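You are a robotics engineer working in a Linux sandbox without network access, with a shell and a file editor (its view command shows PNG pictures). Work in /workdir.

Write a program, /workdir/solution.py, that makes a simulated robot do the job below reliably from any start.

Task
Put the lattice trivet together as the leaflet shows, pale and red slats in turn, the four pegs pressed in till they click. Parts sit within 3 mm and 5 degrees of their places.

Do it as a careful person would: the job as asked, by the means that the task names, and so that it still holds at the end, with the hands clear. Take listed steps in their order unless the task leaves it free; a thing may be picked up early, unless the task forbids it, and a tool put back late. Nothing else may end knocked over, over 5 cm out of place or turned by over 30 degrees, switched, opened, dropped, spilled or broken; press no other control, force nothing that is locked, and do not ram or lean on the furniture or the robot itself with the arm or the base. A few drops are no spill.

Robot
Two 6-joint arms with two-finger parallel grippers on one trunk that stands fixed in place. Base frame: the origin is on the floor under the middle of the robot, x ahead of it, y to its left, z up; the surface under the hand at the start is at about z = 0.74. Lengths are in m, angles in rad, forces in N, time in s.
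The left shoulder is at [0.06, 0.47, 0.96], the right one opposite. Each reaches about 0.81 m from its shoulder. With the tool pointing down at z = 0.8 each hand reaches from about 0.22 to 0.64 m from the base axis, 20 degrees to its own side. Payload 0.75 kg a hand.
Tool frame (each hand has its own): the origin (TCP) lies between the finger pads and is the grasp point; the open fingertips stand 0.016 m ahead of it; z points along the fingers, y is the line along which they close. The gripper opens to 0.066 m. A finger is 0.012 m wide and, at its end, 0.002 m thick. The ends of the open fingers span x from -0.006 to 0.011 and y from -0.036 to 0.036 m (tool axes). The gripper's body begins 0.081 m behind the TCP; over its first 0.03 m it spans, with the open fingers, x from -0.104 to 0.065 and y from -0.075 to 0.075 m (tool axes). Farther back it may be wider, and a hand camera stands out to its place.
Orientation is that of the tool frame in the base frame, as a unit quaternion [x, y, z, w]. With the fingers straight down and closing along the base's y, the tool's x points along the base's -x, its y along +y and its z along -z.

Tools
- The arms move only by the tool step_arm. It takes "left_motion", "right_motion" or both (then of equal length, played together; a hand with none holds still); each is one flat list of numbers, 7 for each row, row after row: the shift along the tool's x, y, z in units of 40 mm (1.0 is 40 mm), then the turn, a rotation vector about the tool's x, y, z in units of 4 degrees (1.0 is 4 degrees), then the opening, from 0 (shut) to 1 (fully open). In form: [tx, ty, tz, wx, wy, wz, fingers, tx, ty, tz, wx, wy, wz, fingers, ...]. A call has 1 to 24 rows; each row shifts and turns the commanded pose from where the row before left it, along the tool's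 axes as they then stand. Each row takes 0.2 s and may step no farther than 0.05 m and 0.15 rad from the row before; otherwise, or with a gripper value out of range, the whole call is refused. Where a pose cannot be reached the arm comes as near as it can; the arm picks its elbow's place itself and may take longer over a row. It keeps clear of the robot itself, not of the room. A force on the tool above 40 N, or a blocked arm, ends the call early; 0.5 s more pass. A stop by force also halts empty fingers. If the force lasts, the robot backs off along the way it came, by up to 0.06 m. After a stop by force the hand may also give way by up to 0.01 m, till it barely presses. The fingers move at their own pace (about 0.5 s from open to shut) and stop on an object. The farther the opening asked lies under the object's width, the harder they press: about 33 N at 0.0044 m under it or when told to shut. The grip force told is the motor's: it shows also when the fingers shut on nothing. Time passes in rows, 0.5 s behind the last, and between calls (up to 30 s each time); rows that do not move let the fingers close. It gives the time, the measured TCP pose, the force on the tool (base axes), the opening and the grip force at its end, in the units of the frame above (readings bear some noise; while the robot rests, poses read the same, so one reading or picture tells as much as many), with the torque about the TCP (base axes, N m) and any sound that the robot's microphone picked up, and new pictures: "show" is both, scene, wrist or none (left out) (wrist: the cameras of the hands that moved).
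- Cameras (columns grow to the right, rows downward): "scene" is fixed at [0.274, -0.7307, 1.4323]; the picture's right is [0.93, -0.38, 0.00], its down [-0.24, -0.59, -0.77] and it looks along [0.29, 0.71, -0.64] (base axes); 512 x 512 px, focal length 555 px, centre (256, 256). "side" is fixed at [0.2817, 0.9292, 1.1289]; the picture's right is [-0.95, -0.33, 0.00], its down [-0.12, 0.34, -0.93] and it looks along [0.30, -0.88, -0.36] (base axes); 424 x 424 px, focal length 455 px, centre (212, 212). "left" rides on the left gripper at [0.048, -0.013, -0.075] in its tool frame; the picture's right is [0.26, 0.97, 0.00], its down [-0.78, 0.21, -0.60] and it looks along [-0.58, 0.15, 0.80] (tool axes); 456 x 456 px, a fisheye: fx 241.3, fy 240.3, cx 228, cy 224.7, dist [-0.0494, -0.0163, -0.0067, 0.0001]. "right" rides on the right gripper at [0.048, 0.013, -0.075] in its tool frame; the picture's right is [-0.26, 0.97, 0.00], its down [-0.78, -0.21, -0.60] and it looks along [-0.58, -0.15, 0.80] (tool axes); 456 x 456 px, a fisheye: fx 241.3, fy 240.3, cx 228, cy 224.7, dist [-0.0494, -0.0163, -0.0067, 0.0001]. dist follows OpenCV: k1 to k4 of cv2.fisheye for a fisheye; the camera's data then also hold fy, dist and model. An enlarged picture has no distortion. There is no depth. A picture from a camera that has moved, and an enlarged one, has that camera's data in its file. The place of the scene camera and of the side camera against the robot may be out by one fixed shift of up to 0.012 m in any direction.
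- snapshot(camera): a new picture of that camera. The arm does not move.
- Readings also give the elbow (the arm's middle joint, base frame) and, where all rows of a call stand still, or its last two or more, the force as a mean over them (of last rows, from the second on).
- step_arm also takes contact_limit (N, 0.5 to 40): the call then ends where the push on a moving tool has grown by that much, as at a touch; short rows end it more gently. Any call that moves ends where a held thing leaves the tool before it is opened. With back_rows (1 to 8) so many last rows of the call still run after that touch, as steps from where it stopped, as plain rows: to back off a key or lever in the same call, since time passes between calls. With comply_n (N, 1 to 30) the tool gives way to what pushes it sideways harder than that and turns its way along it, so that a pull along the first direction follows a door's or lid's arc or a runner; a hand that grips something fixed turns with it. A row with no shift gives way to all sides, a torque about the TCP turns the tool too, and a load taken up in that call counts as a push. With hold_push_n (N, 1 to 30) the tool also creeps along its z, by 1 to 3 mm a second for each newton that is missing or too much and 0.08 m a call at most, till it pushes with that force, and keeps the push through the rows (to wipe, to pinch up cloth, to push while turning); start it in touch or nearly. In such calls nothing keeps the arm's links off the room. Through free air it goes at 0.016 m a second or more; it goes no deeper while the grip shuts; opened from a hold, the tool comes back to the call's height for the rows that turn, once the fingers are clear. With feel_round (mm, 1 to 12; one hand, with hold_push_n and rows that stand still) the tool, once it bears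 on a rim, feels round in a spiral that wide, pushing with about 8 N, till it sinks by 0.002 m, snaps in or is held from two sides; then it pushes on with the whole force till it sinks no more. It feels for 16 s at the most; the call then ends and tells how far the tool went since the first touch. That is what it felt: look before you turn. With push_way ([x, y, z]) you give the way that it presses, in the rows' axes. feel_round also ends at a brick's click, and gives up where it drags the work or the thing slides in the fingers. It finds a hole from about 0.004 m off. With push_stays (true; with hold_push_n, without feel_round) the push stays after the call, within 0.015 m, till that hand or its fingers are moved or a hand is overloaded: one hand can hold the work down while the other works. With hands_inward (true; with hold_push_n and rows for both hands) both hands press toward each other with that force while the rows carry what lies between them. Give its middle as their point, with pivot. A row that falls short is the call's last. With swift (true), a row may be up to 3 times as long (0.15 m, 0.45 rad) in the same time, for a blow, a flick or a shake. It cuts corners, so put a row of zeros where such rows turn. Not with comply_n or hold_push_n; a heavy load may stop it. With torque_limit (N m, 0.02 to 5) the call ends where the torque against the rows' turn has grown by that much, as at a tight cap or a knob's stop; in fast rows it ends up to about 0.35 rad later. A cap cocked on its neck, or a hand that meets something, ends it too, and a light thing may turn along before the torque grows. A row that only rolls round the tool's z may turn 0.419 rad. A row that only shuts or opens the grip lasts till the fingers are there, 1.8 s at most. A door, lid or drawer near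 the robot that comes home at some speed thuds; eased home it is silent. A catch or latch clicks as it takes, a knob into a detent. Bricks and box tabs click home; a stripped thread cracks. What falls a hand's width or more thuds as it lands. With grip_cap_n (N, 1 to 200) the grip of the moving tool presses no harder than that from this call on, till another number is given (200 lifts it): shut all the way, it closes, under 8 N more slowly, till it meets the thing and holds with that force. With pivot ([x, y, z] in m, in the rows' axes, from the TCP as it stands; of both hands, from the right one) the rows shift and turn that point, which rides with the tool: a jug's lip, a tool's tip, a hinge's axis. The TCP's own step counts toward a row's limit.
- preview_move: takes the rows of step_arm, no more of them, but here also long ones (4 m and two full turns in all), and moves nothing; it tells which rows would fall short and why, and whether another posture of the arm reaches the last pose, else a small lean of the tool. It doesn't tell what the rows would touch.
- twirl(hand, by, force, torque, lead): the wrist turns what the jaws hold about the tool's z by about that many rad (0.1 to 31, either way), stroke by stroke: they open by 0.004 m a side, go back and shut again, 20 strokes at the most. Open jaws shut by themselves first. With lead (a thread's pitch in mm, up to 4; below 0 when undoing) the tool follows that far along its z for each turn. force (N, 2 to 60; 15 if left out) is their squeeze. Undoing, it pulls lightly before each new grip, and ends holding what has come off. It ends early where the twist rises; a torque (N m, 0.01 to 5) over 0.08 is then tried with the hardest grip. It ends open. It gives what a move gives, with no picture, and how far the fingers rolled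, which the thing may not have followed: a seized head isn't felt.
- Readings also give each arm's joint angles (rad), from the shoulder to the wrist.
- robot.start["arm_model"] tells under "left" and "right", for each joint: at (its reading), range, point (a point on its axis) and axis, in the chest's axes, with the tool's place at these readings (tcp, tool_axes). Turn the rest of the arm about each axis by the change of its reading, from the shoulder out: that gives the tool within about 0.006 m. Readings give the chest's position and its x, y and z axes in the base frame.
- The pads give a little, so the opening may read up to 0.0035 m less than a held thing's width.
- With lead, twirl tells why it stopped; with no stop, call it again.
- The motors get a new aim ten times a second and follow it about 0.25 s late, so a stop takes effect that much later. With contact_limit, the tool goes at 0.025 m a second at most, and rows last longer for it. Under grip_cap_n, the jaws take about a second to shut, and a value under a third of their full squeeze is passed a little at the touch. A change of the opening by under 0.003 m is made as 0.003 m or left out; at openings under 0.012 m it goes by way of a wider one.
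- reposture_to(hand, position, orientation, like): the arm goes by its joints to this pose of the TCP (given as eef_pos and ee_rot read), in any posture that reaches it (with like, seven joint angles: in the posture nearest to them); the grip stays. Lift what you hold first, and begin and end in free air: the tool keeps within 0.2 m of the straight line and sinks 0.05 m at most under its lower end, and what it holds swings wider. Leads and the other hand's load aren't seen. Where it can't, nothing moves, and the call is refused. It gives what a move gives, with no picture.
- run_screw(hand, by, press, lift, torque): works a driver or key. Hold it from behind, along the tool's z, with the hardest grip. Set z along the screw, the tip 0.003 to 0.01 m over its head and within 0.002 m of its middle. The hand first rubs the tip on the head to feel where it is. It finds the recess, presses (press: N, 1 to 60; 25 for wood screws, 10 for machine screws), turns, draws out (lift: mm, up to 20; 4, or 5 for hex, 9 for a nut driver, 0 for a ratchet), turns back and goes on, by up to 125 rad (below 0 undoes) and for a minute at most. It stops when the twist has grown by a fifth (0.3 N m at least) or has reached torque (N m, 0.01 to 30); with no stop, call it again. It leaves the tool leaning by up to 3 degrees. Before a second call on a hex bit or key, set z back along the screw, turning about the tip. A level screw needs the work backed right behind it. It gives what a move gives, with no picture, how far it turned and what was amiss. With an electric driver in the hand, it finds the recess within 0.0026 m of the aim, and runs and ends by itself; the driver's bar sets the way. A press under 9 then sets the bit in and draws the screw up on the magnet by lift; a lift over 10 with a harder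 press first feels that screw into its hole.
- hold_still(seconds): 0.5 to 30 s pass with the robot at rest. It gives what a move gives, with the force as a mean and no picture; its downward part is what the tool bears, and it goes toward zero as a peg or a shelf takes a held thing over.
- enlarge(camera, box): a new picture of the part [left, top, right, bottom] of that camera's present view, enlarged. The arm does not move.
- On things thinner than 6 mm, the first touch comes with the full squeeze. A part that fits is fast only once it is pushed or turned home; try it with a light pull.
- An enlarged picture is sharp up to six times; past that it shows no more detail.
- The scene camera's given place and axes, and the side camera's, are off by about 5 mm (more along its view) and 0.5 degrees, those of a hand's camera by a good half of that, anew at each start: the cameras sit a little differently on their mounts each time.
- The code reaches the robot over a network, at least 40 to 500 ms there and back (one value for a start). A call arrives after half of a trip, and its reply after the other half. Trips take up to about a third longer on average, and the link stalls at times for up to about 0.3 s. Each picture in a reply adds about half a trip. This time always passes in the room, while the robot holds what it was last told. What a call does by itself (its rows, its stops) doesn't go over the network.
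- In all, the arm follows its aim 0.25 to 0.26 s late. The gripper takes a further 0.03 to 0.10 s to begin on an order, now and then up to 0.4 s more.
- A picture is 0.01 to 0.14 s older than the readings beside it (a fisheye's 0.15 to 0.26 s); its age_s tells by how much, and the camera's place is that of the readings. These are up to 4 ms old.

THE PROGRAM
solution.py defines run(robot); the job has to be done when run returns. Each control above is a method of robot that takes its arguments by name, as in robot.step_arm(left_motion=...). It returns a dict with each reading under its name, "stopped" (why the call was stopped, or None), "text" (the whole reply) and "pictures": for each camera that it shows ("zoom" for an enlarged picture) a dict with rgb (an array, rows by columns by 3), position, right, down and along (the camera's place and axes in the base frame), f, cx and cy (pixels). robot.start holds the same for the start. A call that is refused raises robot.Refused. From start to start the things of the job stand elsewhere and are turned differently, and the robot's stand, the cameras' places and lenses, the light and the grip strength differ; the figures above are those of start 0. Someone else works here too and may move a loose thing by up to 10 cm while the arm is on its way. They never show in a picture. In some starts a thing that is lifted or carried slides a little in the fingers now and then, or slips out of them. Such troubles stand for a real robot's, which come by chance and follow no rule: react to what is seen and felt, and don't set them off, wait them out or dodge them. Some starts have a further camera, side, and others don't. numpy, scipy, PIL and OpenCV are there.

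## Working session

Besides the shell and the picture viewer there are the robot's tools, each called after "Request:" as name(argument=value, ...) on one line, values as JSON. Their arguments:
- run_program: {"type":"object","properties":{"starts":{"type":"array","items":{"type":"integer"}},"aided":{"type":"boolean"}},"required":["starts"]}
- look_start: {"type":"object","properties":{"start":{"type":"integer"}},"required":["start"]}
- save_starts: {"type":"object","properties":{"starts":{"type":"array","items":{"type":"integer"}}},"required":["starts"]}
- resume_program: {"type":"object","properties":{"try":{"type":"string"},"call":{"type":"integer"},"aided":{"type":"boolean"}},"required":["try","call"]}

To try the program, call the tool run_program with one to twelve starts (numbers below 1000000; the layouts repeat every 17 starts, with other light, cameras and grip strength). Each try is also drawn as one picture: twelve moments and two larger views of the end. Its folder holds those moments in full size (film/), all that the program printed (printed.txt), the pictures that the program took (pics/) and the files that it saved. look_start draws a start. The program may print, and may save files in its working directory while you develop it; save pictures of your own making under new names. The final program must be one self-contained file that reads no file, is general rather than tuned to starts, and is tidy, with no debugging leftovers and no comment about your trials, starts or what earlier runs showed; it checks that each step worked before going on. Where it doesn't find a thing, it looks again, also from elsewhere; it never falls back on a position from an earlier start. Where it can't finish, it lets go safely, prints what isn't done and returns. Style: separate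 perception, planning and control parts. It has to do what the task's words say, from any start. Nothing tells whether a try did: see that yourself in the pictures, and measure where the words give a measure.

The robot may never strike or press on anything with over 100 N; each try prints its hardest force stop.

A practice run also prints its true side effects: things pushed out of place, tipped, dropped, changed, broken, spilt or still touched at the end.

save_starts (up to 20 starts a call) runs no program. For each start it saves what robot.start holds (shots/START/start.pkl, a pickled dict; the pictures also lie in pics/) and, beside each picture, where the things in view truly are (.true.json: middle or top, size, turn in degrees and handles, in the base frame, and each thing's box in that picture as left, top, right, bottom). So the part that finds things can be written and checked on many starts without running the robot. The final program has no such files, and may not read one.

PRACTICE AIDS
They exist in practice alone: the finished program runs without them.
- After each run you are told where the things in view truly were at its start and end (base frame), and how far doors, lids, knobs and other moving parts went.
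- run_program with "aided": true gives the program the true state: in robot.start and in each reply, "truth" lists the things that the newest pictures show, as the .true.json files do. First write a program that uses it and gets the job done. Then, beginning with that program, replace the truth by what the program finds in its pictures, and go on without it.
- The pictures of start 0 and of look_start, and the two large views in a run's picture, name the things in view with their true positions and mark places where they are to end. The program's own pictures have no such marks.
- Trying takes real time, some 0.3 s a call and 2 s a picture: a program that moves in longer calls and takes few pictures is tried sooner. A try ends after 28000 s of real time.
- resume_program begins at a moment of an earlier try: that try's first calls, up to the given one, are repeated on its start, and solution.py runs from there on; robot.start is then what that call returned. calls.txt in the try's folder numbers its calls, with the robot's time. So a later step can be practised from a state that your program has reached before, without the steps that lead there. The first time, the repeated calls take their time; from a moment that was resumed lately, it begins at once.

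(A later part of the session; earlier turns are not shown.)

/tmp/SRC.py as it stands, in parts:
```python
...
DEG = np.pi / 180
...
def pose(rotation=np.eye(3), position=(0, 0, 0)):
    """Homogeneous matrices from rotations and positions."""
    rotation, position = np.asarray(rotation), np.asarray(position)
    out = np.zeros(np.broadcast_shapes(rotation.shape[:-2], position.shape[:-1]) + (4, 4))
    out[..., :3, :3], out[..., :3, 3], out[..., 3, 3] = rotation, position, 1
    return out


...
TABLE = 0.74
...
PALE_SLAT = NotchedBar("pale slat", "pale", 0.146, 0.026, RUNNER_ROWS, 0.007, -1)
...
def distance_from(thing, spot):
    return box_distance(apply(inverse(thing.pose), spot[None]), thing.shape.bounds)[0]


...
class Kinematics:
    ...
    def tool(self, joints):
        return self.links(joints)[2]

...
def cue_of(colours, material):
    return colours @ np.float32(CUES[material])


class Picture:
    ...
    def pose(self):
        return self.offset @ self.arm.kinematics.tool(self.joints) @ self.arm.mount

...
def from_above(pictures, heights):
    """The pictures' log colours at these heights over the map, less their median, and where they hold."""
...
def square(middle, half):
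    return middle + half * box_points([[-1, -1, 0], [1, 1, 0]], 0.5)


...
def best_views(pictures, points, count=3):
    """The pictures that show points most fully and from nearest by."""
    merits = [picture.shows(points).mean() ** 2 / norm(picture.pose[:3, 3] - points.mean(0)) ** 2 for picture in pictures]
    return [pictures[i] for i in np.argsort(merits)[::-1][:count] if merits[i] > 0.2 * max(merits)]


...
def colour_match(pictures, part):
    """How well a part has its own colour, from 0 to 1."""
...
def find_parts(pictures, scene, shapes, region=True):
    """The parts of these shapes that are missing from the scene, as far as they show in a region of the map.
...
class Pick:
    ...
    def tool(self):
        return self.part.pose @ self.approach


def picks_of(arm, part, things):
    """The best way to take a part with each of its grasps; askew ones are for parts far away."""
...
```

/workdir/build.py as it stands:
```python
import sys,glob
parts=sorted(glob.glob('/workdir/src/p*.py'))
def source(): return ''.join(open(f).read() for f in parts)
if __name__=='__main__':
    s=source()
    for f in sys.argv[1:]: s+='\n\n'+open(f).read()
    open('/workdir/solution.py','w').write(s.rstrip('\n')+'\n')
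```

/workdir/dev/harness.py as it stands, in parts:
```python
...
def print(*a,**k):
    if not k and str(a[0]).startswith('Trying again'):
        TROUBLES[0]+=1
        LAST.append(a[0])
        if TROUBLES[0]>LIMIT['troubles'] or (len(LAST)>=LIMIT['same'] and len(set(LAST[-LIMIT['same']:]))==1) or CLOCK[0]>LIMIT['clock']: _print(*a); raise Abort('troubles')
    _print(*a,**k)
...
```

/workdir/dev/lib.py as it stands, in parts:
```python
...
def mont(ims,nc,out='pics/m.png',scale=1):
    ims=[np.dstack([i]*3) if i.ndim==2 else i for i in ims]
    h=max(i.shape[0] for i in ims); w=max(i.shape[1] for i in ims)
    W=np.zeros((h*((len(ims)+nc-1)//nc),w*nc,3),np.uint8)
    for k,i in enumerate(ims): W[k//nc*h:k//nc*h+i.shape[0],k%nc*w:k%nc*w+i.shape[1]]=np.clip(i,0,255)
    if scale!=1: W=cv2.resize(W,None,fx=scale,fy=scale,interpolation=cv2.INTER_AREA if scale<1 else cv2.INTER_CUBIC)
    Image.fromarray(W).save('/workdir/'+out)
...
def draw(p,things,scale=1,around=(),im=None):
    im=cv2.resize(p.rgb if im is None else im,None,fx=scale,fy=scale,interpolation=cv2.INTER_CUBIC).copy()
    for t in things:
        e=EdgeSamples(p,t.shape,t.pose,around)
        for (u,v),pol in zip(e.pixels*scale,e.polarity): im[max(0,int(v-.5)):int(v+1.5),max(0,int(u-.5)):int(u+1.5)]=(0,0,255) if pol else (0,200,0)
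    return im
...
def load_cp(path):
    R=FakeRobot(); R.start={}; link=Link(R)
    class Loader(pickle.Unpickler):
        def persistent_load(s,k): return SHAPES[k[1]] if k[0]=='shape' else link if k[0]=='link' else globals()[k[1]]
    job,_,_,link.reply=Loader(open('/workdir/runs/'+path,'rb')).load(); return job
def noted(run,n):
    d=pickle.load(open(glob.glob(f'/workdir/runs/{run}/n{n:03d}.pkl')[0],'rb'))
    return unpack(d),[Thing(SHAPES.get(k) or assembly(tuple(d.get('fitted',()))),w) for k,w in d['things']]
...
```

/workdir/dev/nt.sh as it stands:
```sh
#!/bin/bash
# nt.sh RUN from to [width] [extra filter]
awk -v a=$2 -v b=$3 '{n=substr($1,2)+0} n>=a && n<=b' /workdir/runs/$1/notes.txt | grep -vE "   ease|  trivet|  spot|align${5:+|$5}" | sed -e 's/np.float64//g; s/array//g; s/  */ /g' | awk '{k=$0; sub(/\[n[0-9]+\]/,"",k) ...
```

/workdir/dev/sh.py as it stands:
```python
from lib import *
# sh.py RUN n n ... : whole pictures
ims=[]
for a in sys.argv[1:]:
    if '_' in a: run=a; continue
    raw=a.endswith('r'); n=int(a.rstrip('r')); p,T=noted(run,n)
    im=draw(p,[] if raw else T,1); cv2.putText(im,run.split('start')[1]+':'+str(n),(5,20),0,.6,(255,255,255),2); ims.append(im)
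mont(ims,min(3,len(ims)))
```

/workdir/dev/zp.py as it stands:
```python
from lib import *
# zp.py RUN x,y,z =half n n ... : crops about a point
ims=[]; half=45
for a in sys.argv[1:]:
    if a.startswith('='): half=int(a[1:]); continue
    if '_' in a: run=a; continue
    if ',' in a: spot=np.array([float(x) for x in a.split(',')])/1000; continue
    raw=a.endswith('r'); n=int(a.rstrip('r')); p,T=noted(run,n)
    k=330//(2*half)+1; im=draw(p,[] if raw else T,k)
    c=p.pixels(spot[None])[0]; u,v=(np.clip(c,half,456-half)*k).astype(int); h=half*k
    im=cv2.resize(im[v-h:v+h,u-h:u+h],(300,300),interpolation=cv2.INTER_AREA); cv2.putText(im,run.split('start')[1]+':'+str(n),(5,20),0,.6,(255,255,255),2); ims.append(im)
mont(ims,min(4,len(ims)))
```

View /workdir/pics/m1.png

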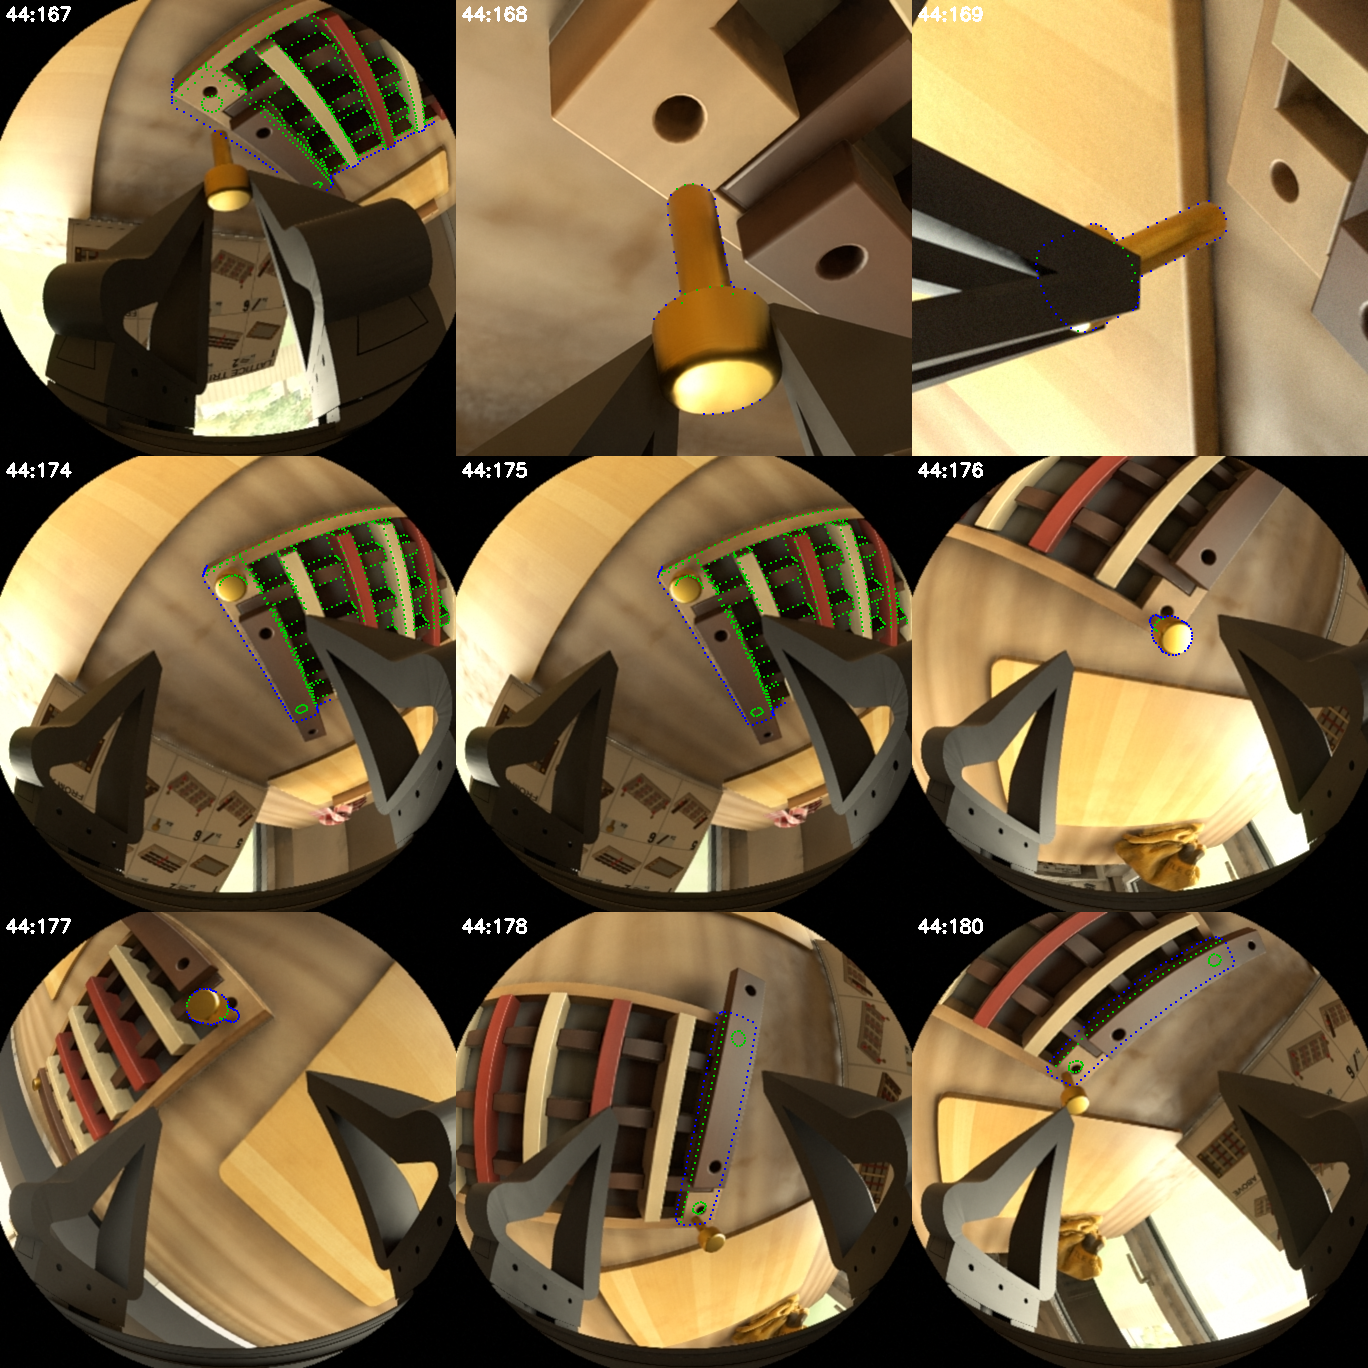

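```bash
cd /workdir; echo 44; dev/nt.sh 045_start44 470 700 150 "push|hole |probe|over |load|closely|touch" | cut -c1-140 | tail -32; echo 43; dev/nt.sh 045_start43 785 830 170 "push|hole "; dev/nt.sh 045_start43 1215 1260 170 "push|hole "; echo 34; grep -n "TROUBLE\|SLIDE\|slid\|PICK pale" runs/045_start34/notes.txt | cut -c1-150
```

```text
44
#569 [n130] seat 8 0.601 0.642 [26.3 -3.1 10.8 -0.5 -1.3 -0.9]
#569 == checkpoint [10, 12, 13] clock 1360 cpu 176
#569 PICK peg left [551.1 489.9 749. ] 0.959 0.018 0.018 18.729 [ 2.5 -0. 13. ]
#572 [n132] pick peg 0.938 0.926 0.764 [ 14.4 -17.5 -2.8 0.5 -0.9 -0.1]
#575 close_on [-0.1 3.8 -2.9 0.6 -0.1 -0.3] None
#576 gap 0.017
#587 [n137] offer 0.893 0.902 0.640 [ 1.5 1.8 0.2 -0.2 0.2 0.1]
#590 close_on [ 6.1 -0.3 -0.2 0.8 -1.8 -0.1] None
#591 gap 0.006
#604 [n142] offer 0.867 0.882 0.574 [-1.4 0.6 -0.1 -1.9 0.2 -0.5]
#607 close_on [0.9 0. 0.1 0.6 0.5 0.7] None
#608 gap 0.017
#614 fit peg 10 0.096 left 29.632
#619 [n147] frame 0.615 0.141 [-0.7 -1.9 -0.1 -0.9 -0.8 -1.5]
#627 aim [ 1.5 -0.3 5.5] [-0.8 -0.1] [ 0.3 -0.9 -2.8]
#630 bar [-1. 0.6 -6.7] [-0.8 4. 0.9]
#642 == checkpoint [10, 12, 13] clock 1527 cpu 183
#646 [n150] frame 0.574 0.297 [-2.1 -1.2 0.4 1.8 0.2 2. ]
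#646 press left 0.139
#655 reply ['heard: snap']
#658 == checkpoint [12, 13] clock 1563 cpu 184
#664 [n151] seat 8 0.525 0.792 [49.6 -1.1 -8.2 0. 0.3 0.2]
#664 == checkpoint [12, 13] clock 1574 cpu 186
#670 [n153] search [527.5 372.3 760. ] 0.045 [('peg', ([528., 373., 759.]), 79, 0.88, 0.83)]
#677 [n155] search [662.9 462.2 760. ] 0.045 [('peg', ([663., 462., 749.]), 79, 0.78, 0.74)]
#677 PICK peg left [662.8 462.2 749.5] 1.477 0.008 0.008 16.595 [22.4 -0. 15.1]
#681 [n157] pick peg 0.842 0.910 0.813 [28.9 6.3 -4.3 1.3 -0.6 0.3]
#684 close_on [-2.6 1.5 -0.8 -0.1 0.4 -0.5] None
#685 gap 0.007
#696 [n162] offer 0.838 0.781 0.641 [-0.9 -9.1 0.2 -0.8 -0.8 -1.1]
#699 close_on [-3.1 -7.1 -3.3 -1.1 1.4 -0.3] None
#700 gap 0.016
43
#789 [n179] search [435.1 438.5 760. ] 0.045 [('peg', ([435., 439., 748.]), 78, 0.52, 0.68)]
#789 PICK peg left [434.7 438.8 748.2] 0.434 0.018 0.018 18.485 [ 2.5 -0. 9. ]
#793 [n181] pick peg 0.883 0.845 0.762 [-3.3 7.6 1. -0.8 -0.5 -1.3]
#796 close_on [ 6.8 -4.6 -5.3 -1.3 -1.9 -1.4] None
#797 gap 0.017
#799 [n182] load 0.819 0.369 [ -1.1 461.7 -2.5 0.9 -1. -5.6] 0.017
#800 [n183] closely 0.847 0.444 [-6. 6.2 -9.6 1.9 0.2 -1.4]
#800 handover inf None
#800 TROUBLE no way to hand the peg over 
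#813 [n184] search [459.3 239.8 760. ] 0.050 [('peg', ([459., 238., 759.]), 78, 0.73, 0.84)]
#813 boards [(0.7870188137315143)]
#813 drags 0.055 0 False
#813 == checkpoint [10, 11, 12, 13] clock 1995 cpu 244
#813 PICK peg left [458.6 238.1 759.3] 0.376 0.018 0.018 18.675 [ 2.5 -0. 9. ]
#816 [n186] pick peg 0.873 0.882 0.762 [-1.5 -4.9 0.1 -0.5 -0.2 -0.1]
#819 close_on [ 0.8 1.8 2.3 0.4 0.1 -0.6] None
#820 gap 0.016
#822 [n187] load 0.875 0.443 [-1.5 -4.3 -2.7 -0.2 0.1 -0. ] 0.016
#823 [n188] closely 0.852 0.444 [ 0.6 -10.2 1. 0. 0.3 -0.4]
#823 handover inf None
#823 TROUBLE no way to hand the peg over 
#1220 [n259] seat 8 0.587 0.764 [12.5 -6.9 -4.2 -0.9 0.4 0.1]
#1220 == checkpoint [12] clock 2825 cpu 301
#1226 [n261] search [772.3 387.3 760. ] 0.045 [('peg', ([781., 393., 753.]), 99, 0.64, 0.8)]
#1226 PICK peg left [781.4 392.7 752.5] 12.994 0.008 0.048 39.744 [-10.9 -0. 27.9]
#1229 [n263] pick peg 0.566 0.737 0.805 [13.7 2.4 1.8 0.8 1. -0.7]
#1232 close_on [-3.2 -0.9 -3.6 -0.8 -0.2 -0.8] None
#1233 gap 0.000
#1236 TROUBLE the fingers missed their hold 
#1242 [n264] search [781.6 393.9 760. ] 0.050 [('peg', ([805., 416., 751.]), 80, 0.77, 0.74)]
#1242 boards [(0.8711377904447405)]
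#1242 drags 0.000 0 False
#1242 == checkpoint [12] clock 2864 cpu 308
#1242 TROUBLE the peg can't be gripped where it lies 
#1242 drags 0.000 0 False
#1242 == checkpoint [12] clock 2864 cpu 317
#1249 [n266] search [805.1 416.1 760. ] 0.045 [('peg', ([805., 417., 754.]), 79, 0.61, 0.6)]
#1249 TROUBLE the peg can't be gripped where it lies 
34
130:#267  PICK pale slat right [ 410.8 -299.1  766.5] 0.123 0.012 0.012 1.680 [-20.  -0.  16.]
166:#310  PICK pale slat right [ 501.5 -295.3  764.2] 0.130 0.012 0.012 2.480 [-20.  -0.  16.]
198:#345  SLIDE pale slat right [ 727.3 -316.7  745.9] [ 29.6 -16.7   0. ]
200:#350  slide [-1.5 -1.3  0.5] [2.2 0.9 7.5]
201:#351  slide [-1.4 -1.1  0.5] [-9.8 -3.4 11.1]
202:#352  slid [-4.3  1.7 -9.3] [-12.2  -0.3   4.7]
206:#360  PICK pale slat right [ 719.9 -319.5  751.8] 5.223 0.026 0.055 48.474 [-9.4 -0.  29.6]
208:#364  TROUBLE the pale slat is not where it was 
218:#382  TROUBLE no pale slat is in sight 
228:#439  TROUBLE no pale slat is in sight 
236:#485  PICK pale slat right [ 723.9 -284.7  750.5] 7.174 0.012 0.037 47.827 [-6.8 -0.  31.9]
238:#489  TROUBLE the pale slat is not where it was 
248:#507  PICK pale slat right [ 724.  -284.9  750.6] 7.395 0.012 0.037 47.543 [23.3 -0.  -1.5]
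250:#511  TROUBLE the pale slat is not where it was 
260:#529  TROUBLE no pale slat is in sight 
270:#583  TROUBLE no pale slat is in sight 
285:#679  PICK pale slat right [ 724.7 -296.3  748.5] 9.575 0.012 0.037 43.706 [24.4 -0.   0.7]
287:#683  TROUBLE the pale slat is not where it was 
297:#701  TROUBLE no pale slat is in sight 
305:#746  PICK pale slat right [ 724.8 -297.5  749.1] 8.558 0.012 0.012 34.498 [26.1 -0.   9.9]
307:#750  TROUBLE the pale slat is not where it was 
317:#769  TROUBLE no pale slat is in sight 
325:#813  TROUBLE no pale slat is in sight 
326:#813  TROUBLE no pale slat is in sight 
```

```bash
cd /workdir; python3 - <<'E'
import glob,re
for f in sorted(glob.glob('runs/04[45]_start*/notes.txt')):
    out=[];cal=False
    for l in open(f):
        if 'calibrated' in l: 
            if not cal: out.append('|')
            cal=True
        if ' locate ' in l:
            if 'None' in l: out.append('-'); continue
            v=[float(x) for x in re.findall(r'-?\d+\.\d*',l.split('locate')[1].replace('float64',''))]
            out.append(f'{v[2]:.0f}/{v[4]*100:.0f}')
    print(f[5:-10],' '.join(out)[:230])
E
grep -h " pick " runs/04[45]_start*/notes.txt | awk '{n=NF; for(i=1;i<=NF;i++) if($i ~ /^0\.[0-9][0-9][0-9]$/){s=$i;m=$(i+1);v=$(i+2);break}; if(s*m<0.3) print $3,$4,$5,s,m,v}' | sort | head -50
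```

```text
044_start17 769/81 | 765/80 764/85 765/85 766/71 766/74 766/65 765/77
044_start20 770/77 | 765/81 765/77 765/83 766/80 765/77 765/64 766/72 764/70 - 765/73 765/70 765/68 - 766/61 764/50
044_start22 772/82 | 765/82 766/79 765/67
044_start24 766/75 | 764/77 766/81 766/82 766/65
044_start25 761/77 | 766/83 765/73 765/78
044_start27 762/79 | 766/77
044_start28 752/80 | 764/82 765/75
044_start29 755/74 | 765/80 - 765/74 765/75 765/73 765/67 765/69 765/71 766/66 765/69 765/67 765/62 765/65 765/72
044_start30 764/82 | 765/80 765/77 766/74 765/66 765/74 767/73 765/67 766/65 765/73
044_start31 760/74 | 765/80 765/77 766/65
044_start32 780/51 | 764/79 765/84 765/84 764/82 765/83 765/81 765/75 765/72 765/65 765/65 765/65 766/67
044_start33 775/82 | 765/82 766/75
045_start34 764/78 | 765/84 766/79 765/79 766/78 766/81 765/81 766/75 765/78 766/78
045_start35 756/44 | 765/81 764/79 766/78 - 765/74
045_start36 - - 722/85 | 765/79 784/48 781/51 765/81 801/31 765/84 765/74 765/79 - 765/55 765/54 766/59 766/51
045_start37 765/78 | 764/78 765/77 765/81 764/79
045_start38 769/79 | 765/82 764/79 764/69 771/60 770/69
045_start40 764/81 | 765/79 764/79
045_start41 763/81 | 764/82 765/78 763/75 764/70
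045_start43 - 752/81 | 764/67 765/82 - 765/74 - - 765/75 765/71
045_start44 777/81 | 765/82 766/78 763/68 764/74 - 765/72 765/58 765/71 765/67
045_start46 - 757/74 | 765/75 - - 765/83
045_start47 766/83 | 765/74 765/77
pick pale slat 0.376 0.741 0.879
pick pale slat 0.463 0.232 0.512
pick pale slat 0.466 0.226 0.402
pick pale slat 0.505 0.150 0.538
pick pale slat 0.545 0.246 0.612
pick pale slat 0.585 0.322 0.497
pick pale slat 0.767 0.377 0.827
pick peg 0.408 0.408 0.565 0.803
pick peg 0.479 0.479 0.574 0.827
pick peg 0.521 0.521 0.550 0.595
pick peg 0.525 0.525 0.543 0.716
pick peg 0.528 0.528 0.504 0.827
pick red slat 0.562 0.525 0.696
pick runner 0.091 0.091 0.254 0.710
pick runner 0.192 0.192 0.734 0.703
pick runner 0.215 0.215 0.219 0.513
pick runner 0.310 0.310 0.783 0.696
pick runner 0.312 0.312 0.552 0.793
pick runner 0.369 0.369 0.640 0.814
pick runner 0.647 0.647 0.284 0.630
```

```bash
cd /workdir; grep -h -A7 "SLIDE" runs/04[345]_start*/notes.txt | grep -E "SLIDE|slid |search" | cut -c1-150 | sed 's/np.float64//g; s/array//g; s/  */ /g' | uniq -f3 | head -40; grep -l SLIDE runs/04[345]_start*/notes.txt; grep "PICK pale" runs/044_start17/notes.txt | cut -c1-120; dev/nt.sh 045_start34 335 365; cd dev; python3 zp.py 045_start34 727,-317,746 =110 $(grep -E "search|pick" ../runs/045_start34/notes.txt | awk '{n=substr($1,2)+0} n>=335 && n<=382 {print substr($2,3,3)+0 "r"}' | head -4) 045_start43 790,400,750 =70 261r 263r 264r 266r
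```

```text
#392 SLIDE red slat right [ 577.2 -252.3 745.4] [-0.4 34. 0. ]
#399 slid [ 4.9 -6.9 1. ] [-8. -5.9 7.9]
#408 [n075] search [ 577. -235.3 760. ] 0.050 [('red slat', ([ 584., -226., 746.]), 90, 0.96, 0.81)]
#335 SLIDE pale slat right [ 727.3 -317.2 744.9] [ 29.6 -16.7 0. ]
#342 slid [-1.8 8.3 0.4] [-14.6 -0.1 9.8]
#350 [n071] search [ 742.1 -325.5 760. ] 0.050 [('pale slat', ([ 758., -326., 745.]), 91, 0.48, 0.69)]
#848 SLIDE peg left [517. 396.9 783. ] [-8.7 53.3 0. ]
#856 slid [-0.1 -0. -4.3] [ 9. -0.4 -3.3]
#864 [n189] search [512.6 423.6 760. ] 0.050 [('peg', ([518., 398., 783.]), 1, 0.76, 0.81)]
#864 SLIDE peg left [517.9 397.7 782.9] [ 1.3 54. 0. ]
#872 slid [-0.4 1.5 -2. ] [ 7.6 0.2 -1.8]
#880 [n191] search [518.5 424.7 760. ] 0.050 [('peg', ([518., 397., 783.]), 2, 0.55, 0.79)]
#1149 SLIDE peg left [532.9 10. 745.2] [16. 62. 0.]
#1157 slid [ -0.5 1.2 -22. ] [10. -7.2 -2.9]
#1165 [n286] search [540.9 41. 760. ] 0.050 []
#428 SLIDE red slat right [ 577.6 -253.6 746.2] [-81.4 20.7 0. ]
#437 slid [-3.4 -1.5 -5.4] [ 8.1 3.4 -4. ]
#446 [n093] search [ 536.9 -243.2 760. ] 0.050 [('red slat', ([ 572., -253., 746.]), 89, 0.81, 0.65)]
#446 SLIDE red slat right [ 571.9 -253.5 745.8] [-81.7 19.6 0. ]
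#455 slid [-1.7 -0.9 -3.4] [ 7.7 3.5 -3.2]
#465 [n095] search [ 531.1 -243.7 760. ] 0.050 [('red slat', ([ 565., -254., 746.]), 89, 0.8, 0.62)]
#465 SLIDE red slat right [ 564.8 -253.5 746.4] [-81.9 18.7 0. ]
#474 slid [-0.2 -0.4 -2.8] [ 6.5 2.7 -3. ]
#484 [n097] search [ 523.9 -244.2 760. ] 0.050 [('red slat', ([ 559., -252., 746.]), 89, 0.76, 0.66)]
#484 SLIDE red slat right [ 559.1 -252.2 746.4] [-38.9 20.5 0. ]
#492 slid [ 2.3 -1.1 -0.6] [ 8.9 3.3 -0.4]
#502 [n099] search [ 539.7 -241.9 760. ] 0.050 [('red slat', ([ 555., -249., 747.]), 89, 0.87, 0.77)]
#1009 SLIDE peg left [739.4 299.8 749.5] [ 7.6 43.3 0. ]
#1017 slid [-2.5 -3.1 -5.7] [11.2 -3.4 -1.6]
#1026 [n214] search [743.2 321.5 760. ] 0.050 [('peg', ([747., 295., 752.]), 74, 0.59, 0.74)]
#1038 SLIDE peg left [747.8 295.3 750.5] [ 8.6 22.4 0. ]
#1045 slid [ -2.1 -19.9 -18.6] [-15.9 -2. 10.7]
#1053 [n220] search [752.1 306.5 760. ] 0.050 [('peg', ([793., 292., 752.]), 77, 0.65, 0.76)]
#769 SLIDE peg left [541.3 424.5 749.4] [16.4 29.8 0. ]
#776 slid [-3.5 -2.4 -5.8] [-9.7 -0.4 1.3]
#784 [n174] search [549.5 439.4 760. ] 0.050 [('peg', ([535., 432., 752.]), 76, 0.87, 0.83)]
#1137 SLIDE peg left [336.2 32.8 756.7] [ -7.1 -22.9 0. ]
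#1144 slid [ 0.2 3.6 -3.2] [-3.8 9.6 1.3]
#1152 [n287] search [332.6 21.3 760. ] 0.050 []
#762 SLIDE peg left [515.1 345. 783.1] [-2.5 53.9 0. ]
runs/043_start7/notes.txt
runs/044_start17/notes.txt
runs/044_start20/notes.txt
runs/044_start24/notes.txt
runs/044_start30/notes.txt
runs/044_start31/notes.txt
runs/044_start32/notes.txt
runs/045_start34/notes.txt
runs/045_start41/notes.txt
#257  PICK pale slat right [ 500.7 -296.2  762.8] 0.123 0.012 0.012 0.868 [-20.  -0.  16.]
#291  PICK pale slat right [ 409.  -300.2  764.4] 0.134 0.012 0.012 2.804 [-20.  -0.  16.]
#350  PICK pale slat right [ 758.3 -326.4  744.9] 4.767 0.032 0.032 40.463 [-5.2 22.5 23.4]
#374  PICK pale slat right [ 421.1 -461.4  746.2] 0.428 0.026 0.026 1.033 [-20.   -0.   12.5]
#335 [n067] sight 0.559 0.512 [ 5.6 -0.1 -3.1 -0.8 0.6 -0.8]
#335 down -0.221 0.284 [0. 0.2 0. ]
#338 == checkpoint [5] clock 808 cpu 139
#345 [n069] seat 4 0.694 0.735 [19.9 -2.3 3.5 -0.2 -0.3 -0.2]
#345 == checkpoint [5] clock 821 cpu 141
#345 SLIDE pale slat right [ 727.3 -316.7 745.9] [ 29.6 -16.7 0. ]
#350 slide [-1.5 -1.3 0.5] [2.2 0.9 7.5]
#351 slide [-1.4 -1.1 0.5] [-9.8 -3.4 11.1]
#352 slid [-4.3 1.7 -9.3] [-12.2 -0.3 4.7]
#360 [n071] search [ 742.1 -325. 760. ] 0.050 [('pale slat', ([ 720., -319., 752.]), 89, 0.67, 0.58)]
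#360 boards [(0.6934570787659293)]
#360 PICK pale slat right [ 719.9 -319.5 751.8] 5.223 0.026 0.055 48.474 [-9.4 -0. 29.6]
#364 [n073] pick pale slat 0.585 0.322 0.497 [ 1.4 7.3 -1. 0.7 -1.2 -5.2]
#364 TROUBLE the pale slat is not where it was 
```

View /workdir/pics/m.png

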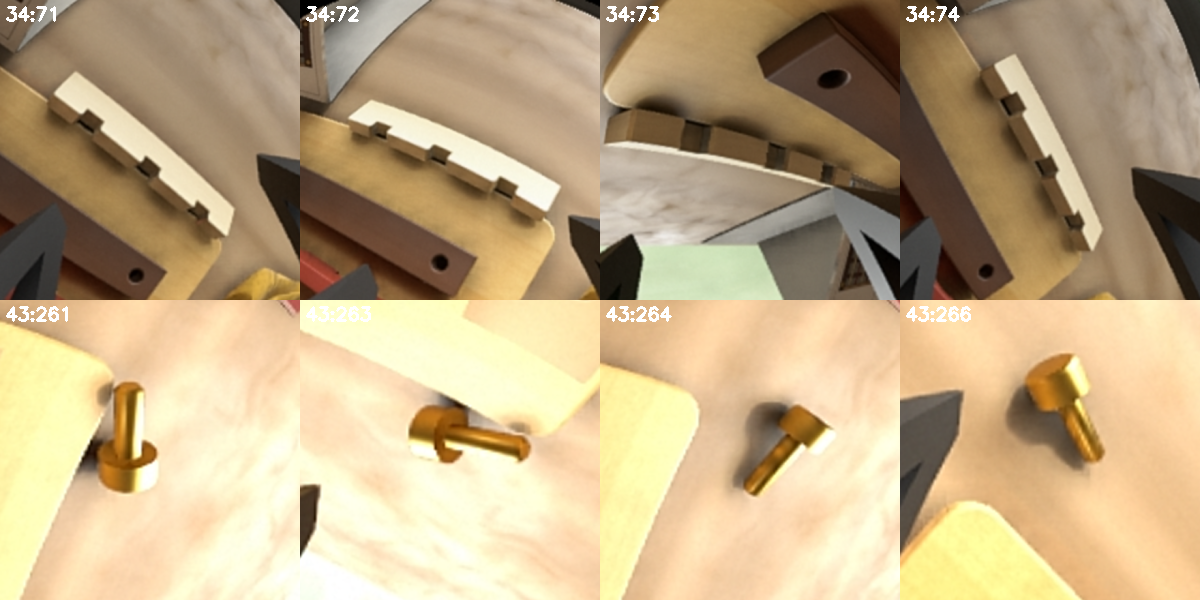

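```bash
cd /workdir/dev; cat ed.py; cat > t70.py <<'E'
from lib import *
for cp in ('cp_1242.pkl','cp_1220.pkl'):
    job=load_cp('045_start43/'+cp); sc=job.scene; arm=job.arms[0]
    for part in sc.loose:
        print(part.shape.name,part.position*1000,part.pose[:3,2])
        for t in sc.things(without=part):
            d=distance_from(t,part.position)
            if d<0.15: print('  ',t.shape.name,round(d*1000),t.extent*1000)
        if cp=='cp_1220.pkl':
            part.pose=noted('045_start43',261)[1][0].pose; print(part.position*1000,part.pose[:3,2])
        for name,things in (('all',sc.things(without=part)),('none',[]),('boards',sc.fixtures[:3])):
            P=sorted(picks_of(arm,part,things),key=lambda p:p.cost)
            print(name,len(P),[(round(p.cost,1),p.width,round(p.span,3),int(np.arccos(-p.tool[2,2])/DEG)) for p in P[:4]])
E
python3 t70.py
```

```text
def sub(p,*pairs):
    p='/workdir/'+p; s=open(p).read()
    for a,b in pairs:
        if isinstance(a,tuple):
            i=s.index(a[0]); j=s.index(a[1],i) if a[1] else len(s); s=s[:i]+b+s[j:]
        else:
            assert a in s,a; s=s.replace(a,b)
    open(p,'w').write(s)
peg [805.08 416.06 750.79] [0.05 0.99 0.16]
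   board 40 [[433.55 181.44 740.  ]
 [764.64 422.94 750.  ]]
   peg holder 98 [[487.15 386.56 750.  ]
 [707.17 412.68 778.  ]]
   cloth 68 [[664. 484. 740.]
 [826. 660. 830.]]
all 0 []
none 0 []
boards 0 []
peg [772.28 387.27 750.45] [ 0.42 -0.9  -0.13]
   board 8 [[433.55 181.44 740.  ]
 [764.64 422.94 750.  ]]
   peg holder 65 [[487.15 386.56 750.  ]
 [707.17 412.68 778.  ]]
   cloth 97 [[664. 484. 740.]
 [826. 660. 830.]]
[781.39 392.69 752.5 ] [ 0.65 -0.74 -0.17]
all 1 [(np.float64(13.0), np.float64(0.008), np.float64(0.048), 39)]
none 62 [(np.float64(2.8), np.float64(0.008), np.float64(0.008), 50), (np.float64(2.8), np.float64(0.008), np.float64(0.008), 46), (np.float64(2.8), np.float64(0.008), np.float64(0.008), 46), (np.float64(2.9), np.float64(0.008), np.float64(0.014), 51)]
boards 3 [(np.float64(10.2), np.float64(0.008), np.float64(0.022), 51), (np.float64(10.3), np.float64(0.008), np.float64(0.022), 51), (np.float64(13.0), np.float64(0.008), np.float64(0.048), 39)]
```

```bash
cd /workdir; grep -E "seat 9|fit end|seat 8" runs/045_start44/notes.txt | cut -c1-100 | uniq -f2; grep -E "survey|found|TROUBLE|PICK" runs/045_start36/notes.txt | sed 's/np.float64//g' | cut -c1-330 | head -40; grep -h align runs/045_start4[0167]/notes.txt | awk '{print int($3*10)/10}' | sort | uniq -c; cd dev; python3 sh.py 045_start44 130r 137r 142r 147r 150r 151r 152r 162r 163r
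```

```text
#439  fit end bar 8 0.128 left 0.258
#456 [n102] seat 8 0.628 0.916 [56.4  2.2 11.1  0.1 -0.6  0.3]
#466  fit end bar 9 0.245 right 29.199
#484 [n109] seat 9 0.688 0.690 [ 43.8 -11.7   5.3   0.2   0.3  -1.1]
#569 [n130] seat 8 0.601 0.642 [26.3 -3.1 10.8 -0.5 -1.3 -0.9]
#664 [n151] seat 8 0.525 0.792 [49.6 -1.1 -8.2  0.   0.3  0.2]
#801 [n178] seat 9 0.390 0.683 [ 18.8 -70.   14.   -0.1   0.7  -5.3]
#807 [n180] seat 9 0.395 0.727 [ 26.6 -76.1  17.9  -0.1   0.9  -5. ]
#86 [n015] survey
#86  found [('run', 562, 295, 760, 0, 0.66), ('run', 541, 329, 761, 0, 0.61), ('red', 572, -197, 763, 0, 0.77), ('red', 531, -239, 763, 2, 0.64), ('end', 625, 381, 755, 1, 0.67), ('end', 695, -292, 754, 8, 0.55), ('pal', 440, -239, 764, 0, 0.71), ('peg', 451, 363, 759, 78, 0.65), ('peg', 526, 436, 784, 1, 0.64), ('peg', 770, 441
#159 [n038] survey
#159  found [('run', 562, 295, 760, 0, 0.66), ('run', 541, 329, 761, 0, 0.61), ('red', 572, -197, 763, 0, 0.77), ('red', 531, -239, 763, 2, 0.64), ('end', 625, 381, 755, 1, 0.67), ('end', 695, -292, 754, 8, 0.55), ('pal', 440, -239, 764, 0, 0.71), ('peg', 451, 363, 759, 78, 0.65), ('peg', 526, 436, 784, 1, 0.64), ('peg', 770, 44
#179  PICK runner left [562.3 295.4 760.5] 0.044 0.012 0.012 0.187 [-19.  -0.  13.]
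#229  TROUBLE the runner does not go into its place 
#243  PICK runner left [485.2 229.8 758.5] 0.051 0.012 0.012 5.885 [-19.2  -0.   11.2]
#259  TROUBLE the frame has been moved 
#279  PICK runner left [265.1  68.4 745. ] 0.043 0.012 0.012 1.731 [24. -0. 13.]
#329  TROUBLE the runner does not lie in its place 
#344  PICK runner left [321.3 141.4 748.5] 0.045 0.012 0.012 2.382 [24. -0. 13.]
#347  TROUBLE the runner is not where it was 
#398 [n104] survey
#398  found [('red', 572, -197, 763, 0, 0.77), ('red', 531, -239, 763, 2, 0.64), ('end', 625, 381, 755, 1, 0.67), ('end', 695, -292, 754, 8, 0.55), ('pal', 440, -239, 764, 0, 0.71), ('peg', 451, 363, 759, 78, 0.65), ('peg', 526, 436, 784, 1, 0.64), ('peg', 770, 441, 749, 81, 0.57), ('peg', 678, 441, 757, 77, 0.51), ('pal', 485, 
#444  PICK runner left [540.9 329.7 761.2] 0.053 0.012 0.012 6.264 [-19.2  -0.   11.2]
#488  PICK runner left [318.4 140.6 747.2] 0.174 0.012 0.012 18.058 [-19.3  -0.    7.4]
#491  TROUBLE the runner is not where it was 
#497  PICK runner left [256.3 143.2 749.2] 0.049 0.012 0.012 6.282 [-18.5  -0.   15.7]
#500  TROUBLE the runner is not where it was 
#550 [n139] survey
#550  found [('red', 572, -197, 763, 0, 0.77), ('red', 531, -239, 763, 2, 0.64), ('end', 625, 381, 755, 1, 0.67), ('end', 695, -292, 754, 8, 0.55), ('pal', 440, -239, 764, 0, 0.71), ('peg', 451, 363, 759, 78, 0.65), ('peg', 526, 436, 784, 1, 0.64), ('peg', 770, 441, 749, 81, 0.57), ('peg', 678, 441, 757, 77, 0.51), ('pal', 485, 
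#550  PICK runner left [256.4 143.8 751. ] 0.110 0.012 0.012 12.086 [22.7 -0.  18.3]
#599  PICK runner left [524.8 188.6 746.8] 0.181 0.020 0.020 6.769 [24.2 -0.  10.7]
#656  PICK pale slat right [ 440.1 -239.5  764.2] 0.119 0.012 0.012 0.269 [-20.  -0.  16.]
#690  PICK pale slat right [ 485.2 -227.9  765.3] 0.121 0.012 0.012 0.992 [-20.  -0.  16.]
#765 [n195] survey
#765  found [('red', 572, -197, 763, 0, 0.77), ('red', 531, -239, 763, 2, 0.64), ('end', 625, 381, 755, 1, 0.67), ('end', 695, -292, 754, 8, 0.55), ('peg', 451, 363, 759, 78, 0.65), ('peg', 526, 436, 784, 1, 0.64), ('peg', 770, 441, 749, 81, 0.57), ('peg', 678, 441, 757, 77, 0.51)]
#778  TROUBLE no pale slat is in sight 
#816 [n212] survey
#816  found [('red', 572, -197, 763, 0, 0.77), ('red', 531, -239, 763, 2, 0.64), ('end', 625, 381, 755, 1, 0.67), ('end', 695, -292, 754, 8, 0.55), ('peg', 451, 363, 759, 78, 0.65), ('peg', 526, 436, 784, 1, 0.64), ('peg', 770, 441, 749, 81, 0.57), ('peg', 678, 441, 757, 77, 0.51)]
#829  TROUBLE no pale slat is in sight 
#869 [n229] survey
#869  found [('red', 572, -197, 763, 0, 0.77), ('red', 531, -239, 763, 2, 0.64), ('end', 625, 381, 755, 1, 0.67), ('end', 695, -292, 754, 8, 0.55), ('peg', 451, 363, 759, 78, 0.65), ('peg', 526, 436, 784, 1, 0.64), ('peg', 770, 441, 749, 81, 0.57), ('peg', 678, 441, 757, 77, 0.51), ('pal', 289, 19, 761, 4, 0.52)]
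#869  PICK pale slat right [289.7  19.6 761.5] 0.533 0.012 0.012 24.442 [-15.  -0.  26.]
#886  TROUBLE the frame has been moved 
#948 [n252] survey
#948  found [('red', 572, -197, 763, 0, 0.77), ('red', 531, -239, 763, 2, 0.64), ('end', 625, 381, 755, 1, 0.67), ('end', 695, -292, 754, 8, 0.55), ('peg', 451, 363, 759, 78, 0.65), ('peg', 526, 436, 784, 1, 0.64), ('peg', 770, 441, 749, 81, 0.57), ('peg', 678, 441, 757, 77, 0.51), ('pal', 313, -179, 760, 1, 0.47)]
#948  PICK pale slat right [ 313.4 -179.6  760.8] 0.187 0.012 0.012 10.439 [-18.1  -0.   21.4]
#988  PICK red slat right [ 531.7 -239.4  763.3] 0.130 0.012 0.012 2.666 [-20.  -0.  16.]
#1022  PICK red slat right [ 572.6 -197.5  763.8] 0.260 0.012 0.012 11.455 [-18.1  -0.   21.4]
      3 0.5
     36 0.6
     78 0.7
      7 0.8
```

View /workdir/pics/m.png

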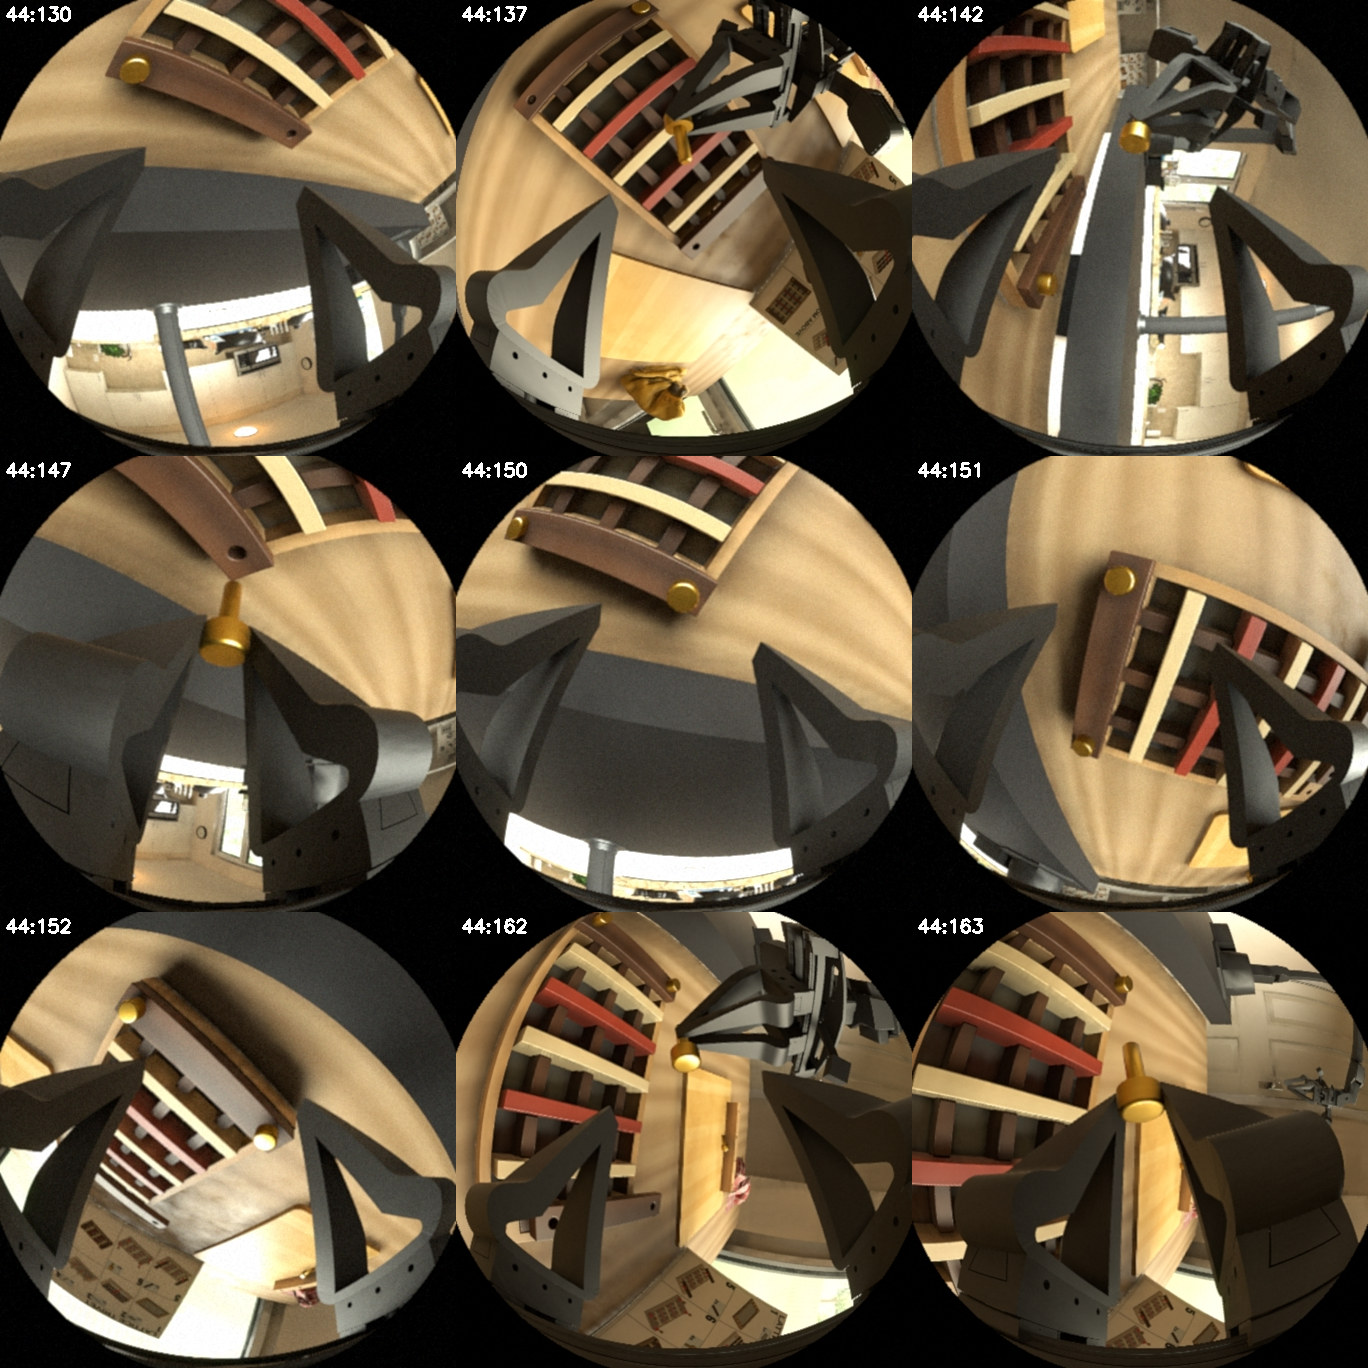

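```bash
cd /workdir/dev; ls ../runs/045_start36/cp_7*; cat > t71.py <<'E'
from lib import *
run='045_start36'
job=load_cp(run+'/'+sorted(glob.glob('/workdir/runs/'+run+'/cp_7*'))[0].split('/')[-1]); sc=job.scene
pics=[noted(run,n)[0] for n in range(184,196)]
print([t.position*1000 for t in sc.fixtures[:2]], sc.frame.position, list(sc.fitted))
t=time.time(); found,h=find_parts(pics,sc,[PALE_SLAT]); print(time.time()-t)
for p in found+h: print(p.position*1000,round(p.score,2),round(p.match,2),round(colour_match(best_views(pics,p.points),p),2))
colours,holds=from_above(pics,TABLE+0.02)
ims=[np.clip(128+colours*150,0,255)[::-1,::-1][100:330,330:600],np.clip(128+cue_of(colours,'pale')*400,0,255)[::-1,::-1][100:330,330:600]]
ims=[cv2.resize(np.uint8(i),None,fx=1.7,fy=1.7) for i in ims]
V=best_views(pics,square(np.array([.381,-.26,.76]),.05),4)
mont(ims+[draw(v,found+h) for v in V],3)
E
python3 t71.py
```

```text
../runs/045_start36/cp_719.pkl
../runs/045_start36/cp_726.pkl
../runs/045_start36/cp_778.pkl
[array([556.2 , 337.89, 740.  ]), array([ 569.81, -238.33,  740.  ])] [ 0.37 -0.    0.77] [2, 1, 0, 3, 4]
15.43669080734253
[ 298.66 -423.63  748.89] 0.49 0.35 1.0
[ 214.11 -144.69  747.22] 0.53 0.35 1.0
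[ 298.73 -535.04  752.68] 0.46 0.33 1.0
[ 317.41 -175.27  741.2 ] 0.48 0.22 1.0
[374.14  62.36 788.58] 0.05 0.33 0.04
[408.59  18.23 776.05] 0.0 0.34 0.0
[396.77  55.42 767.47] 0.0 0.32 0.01
```

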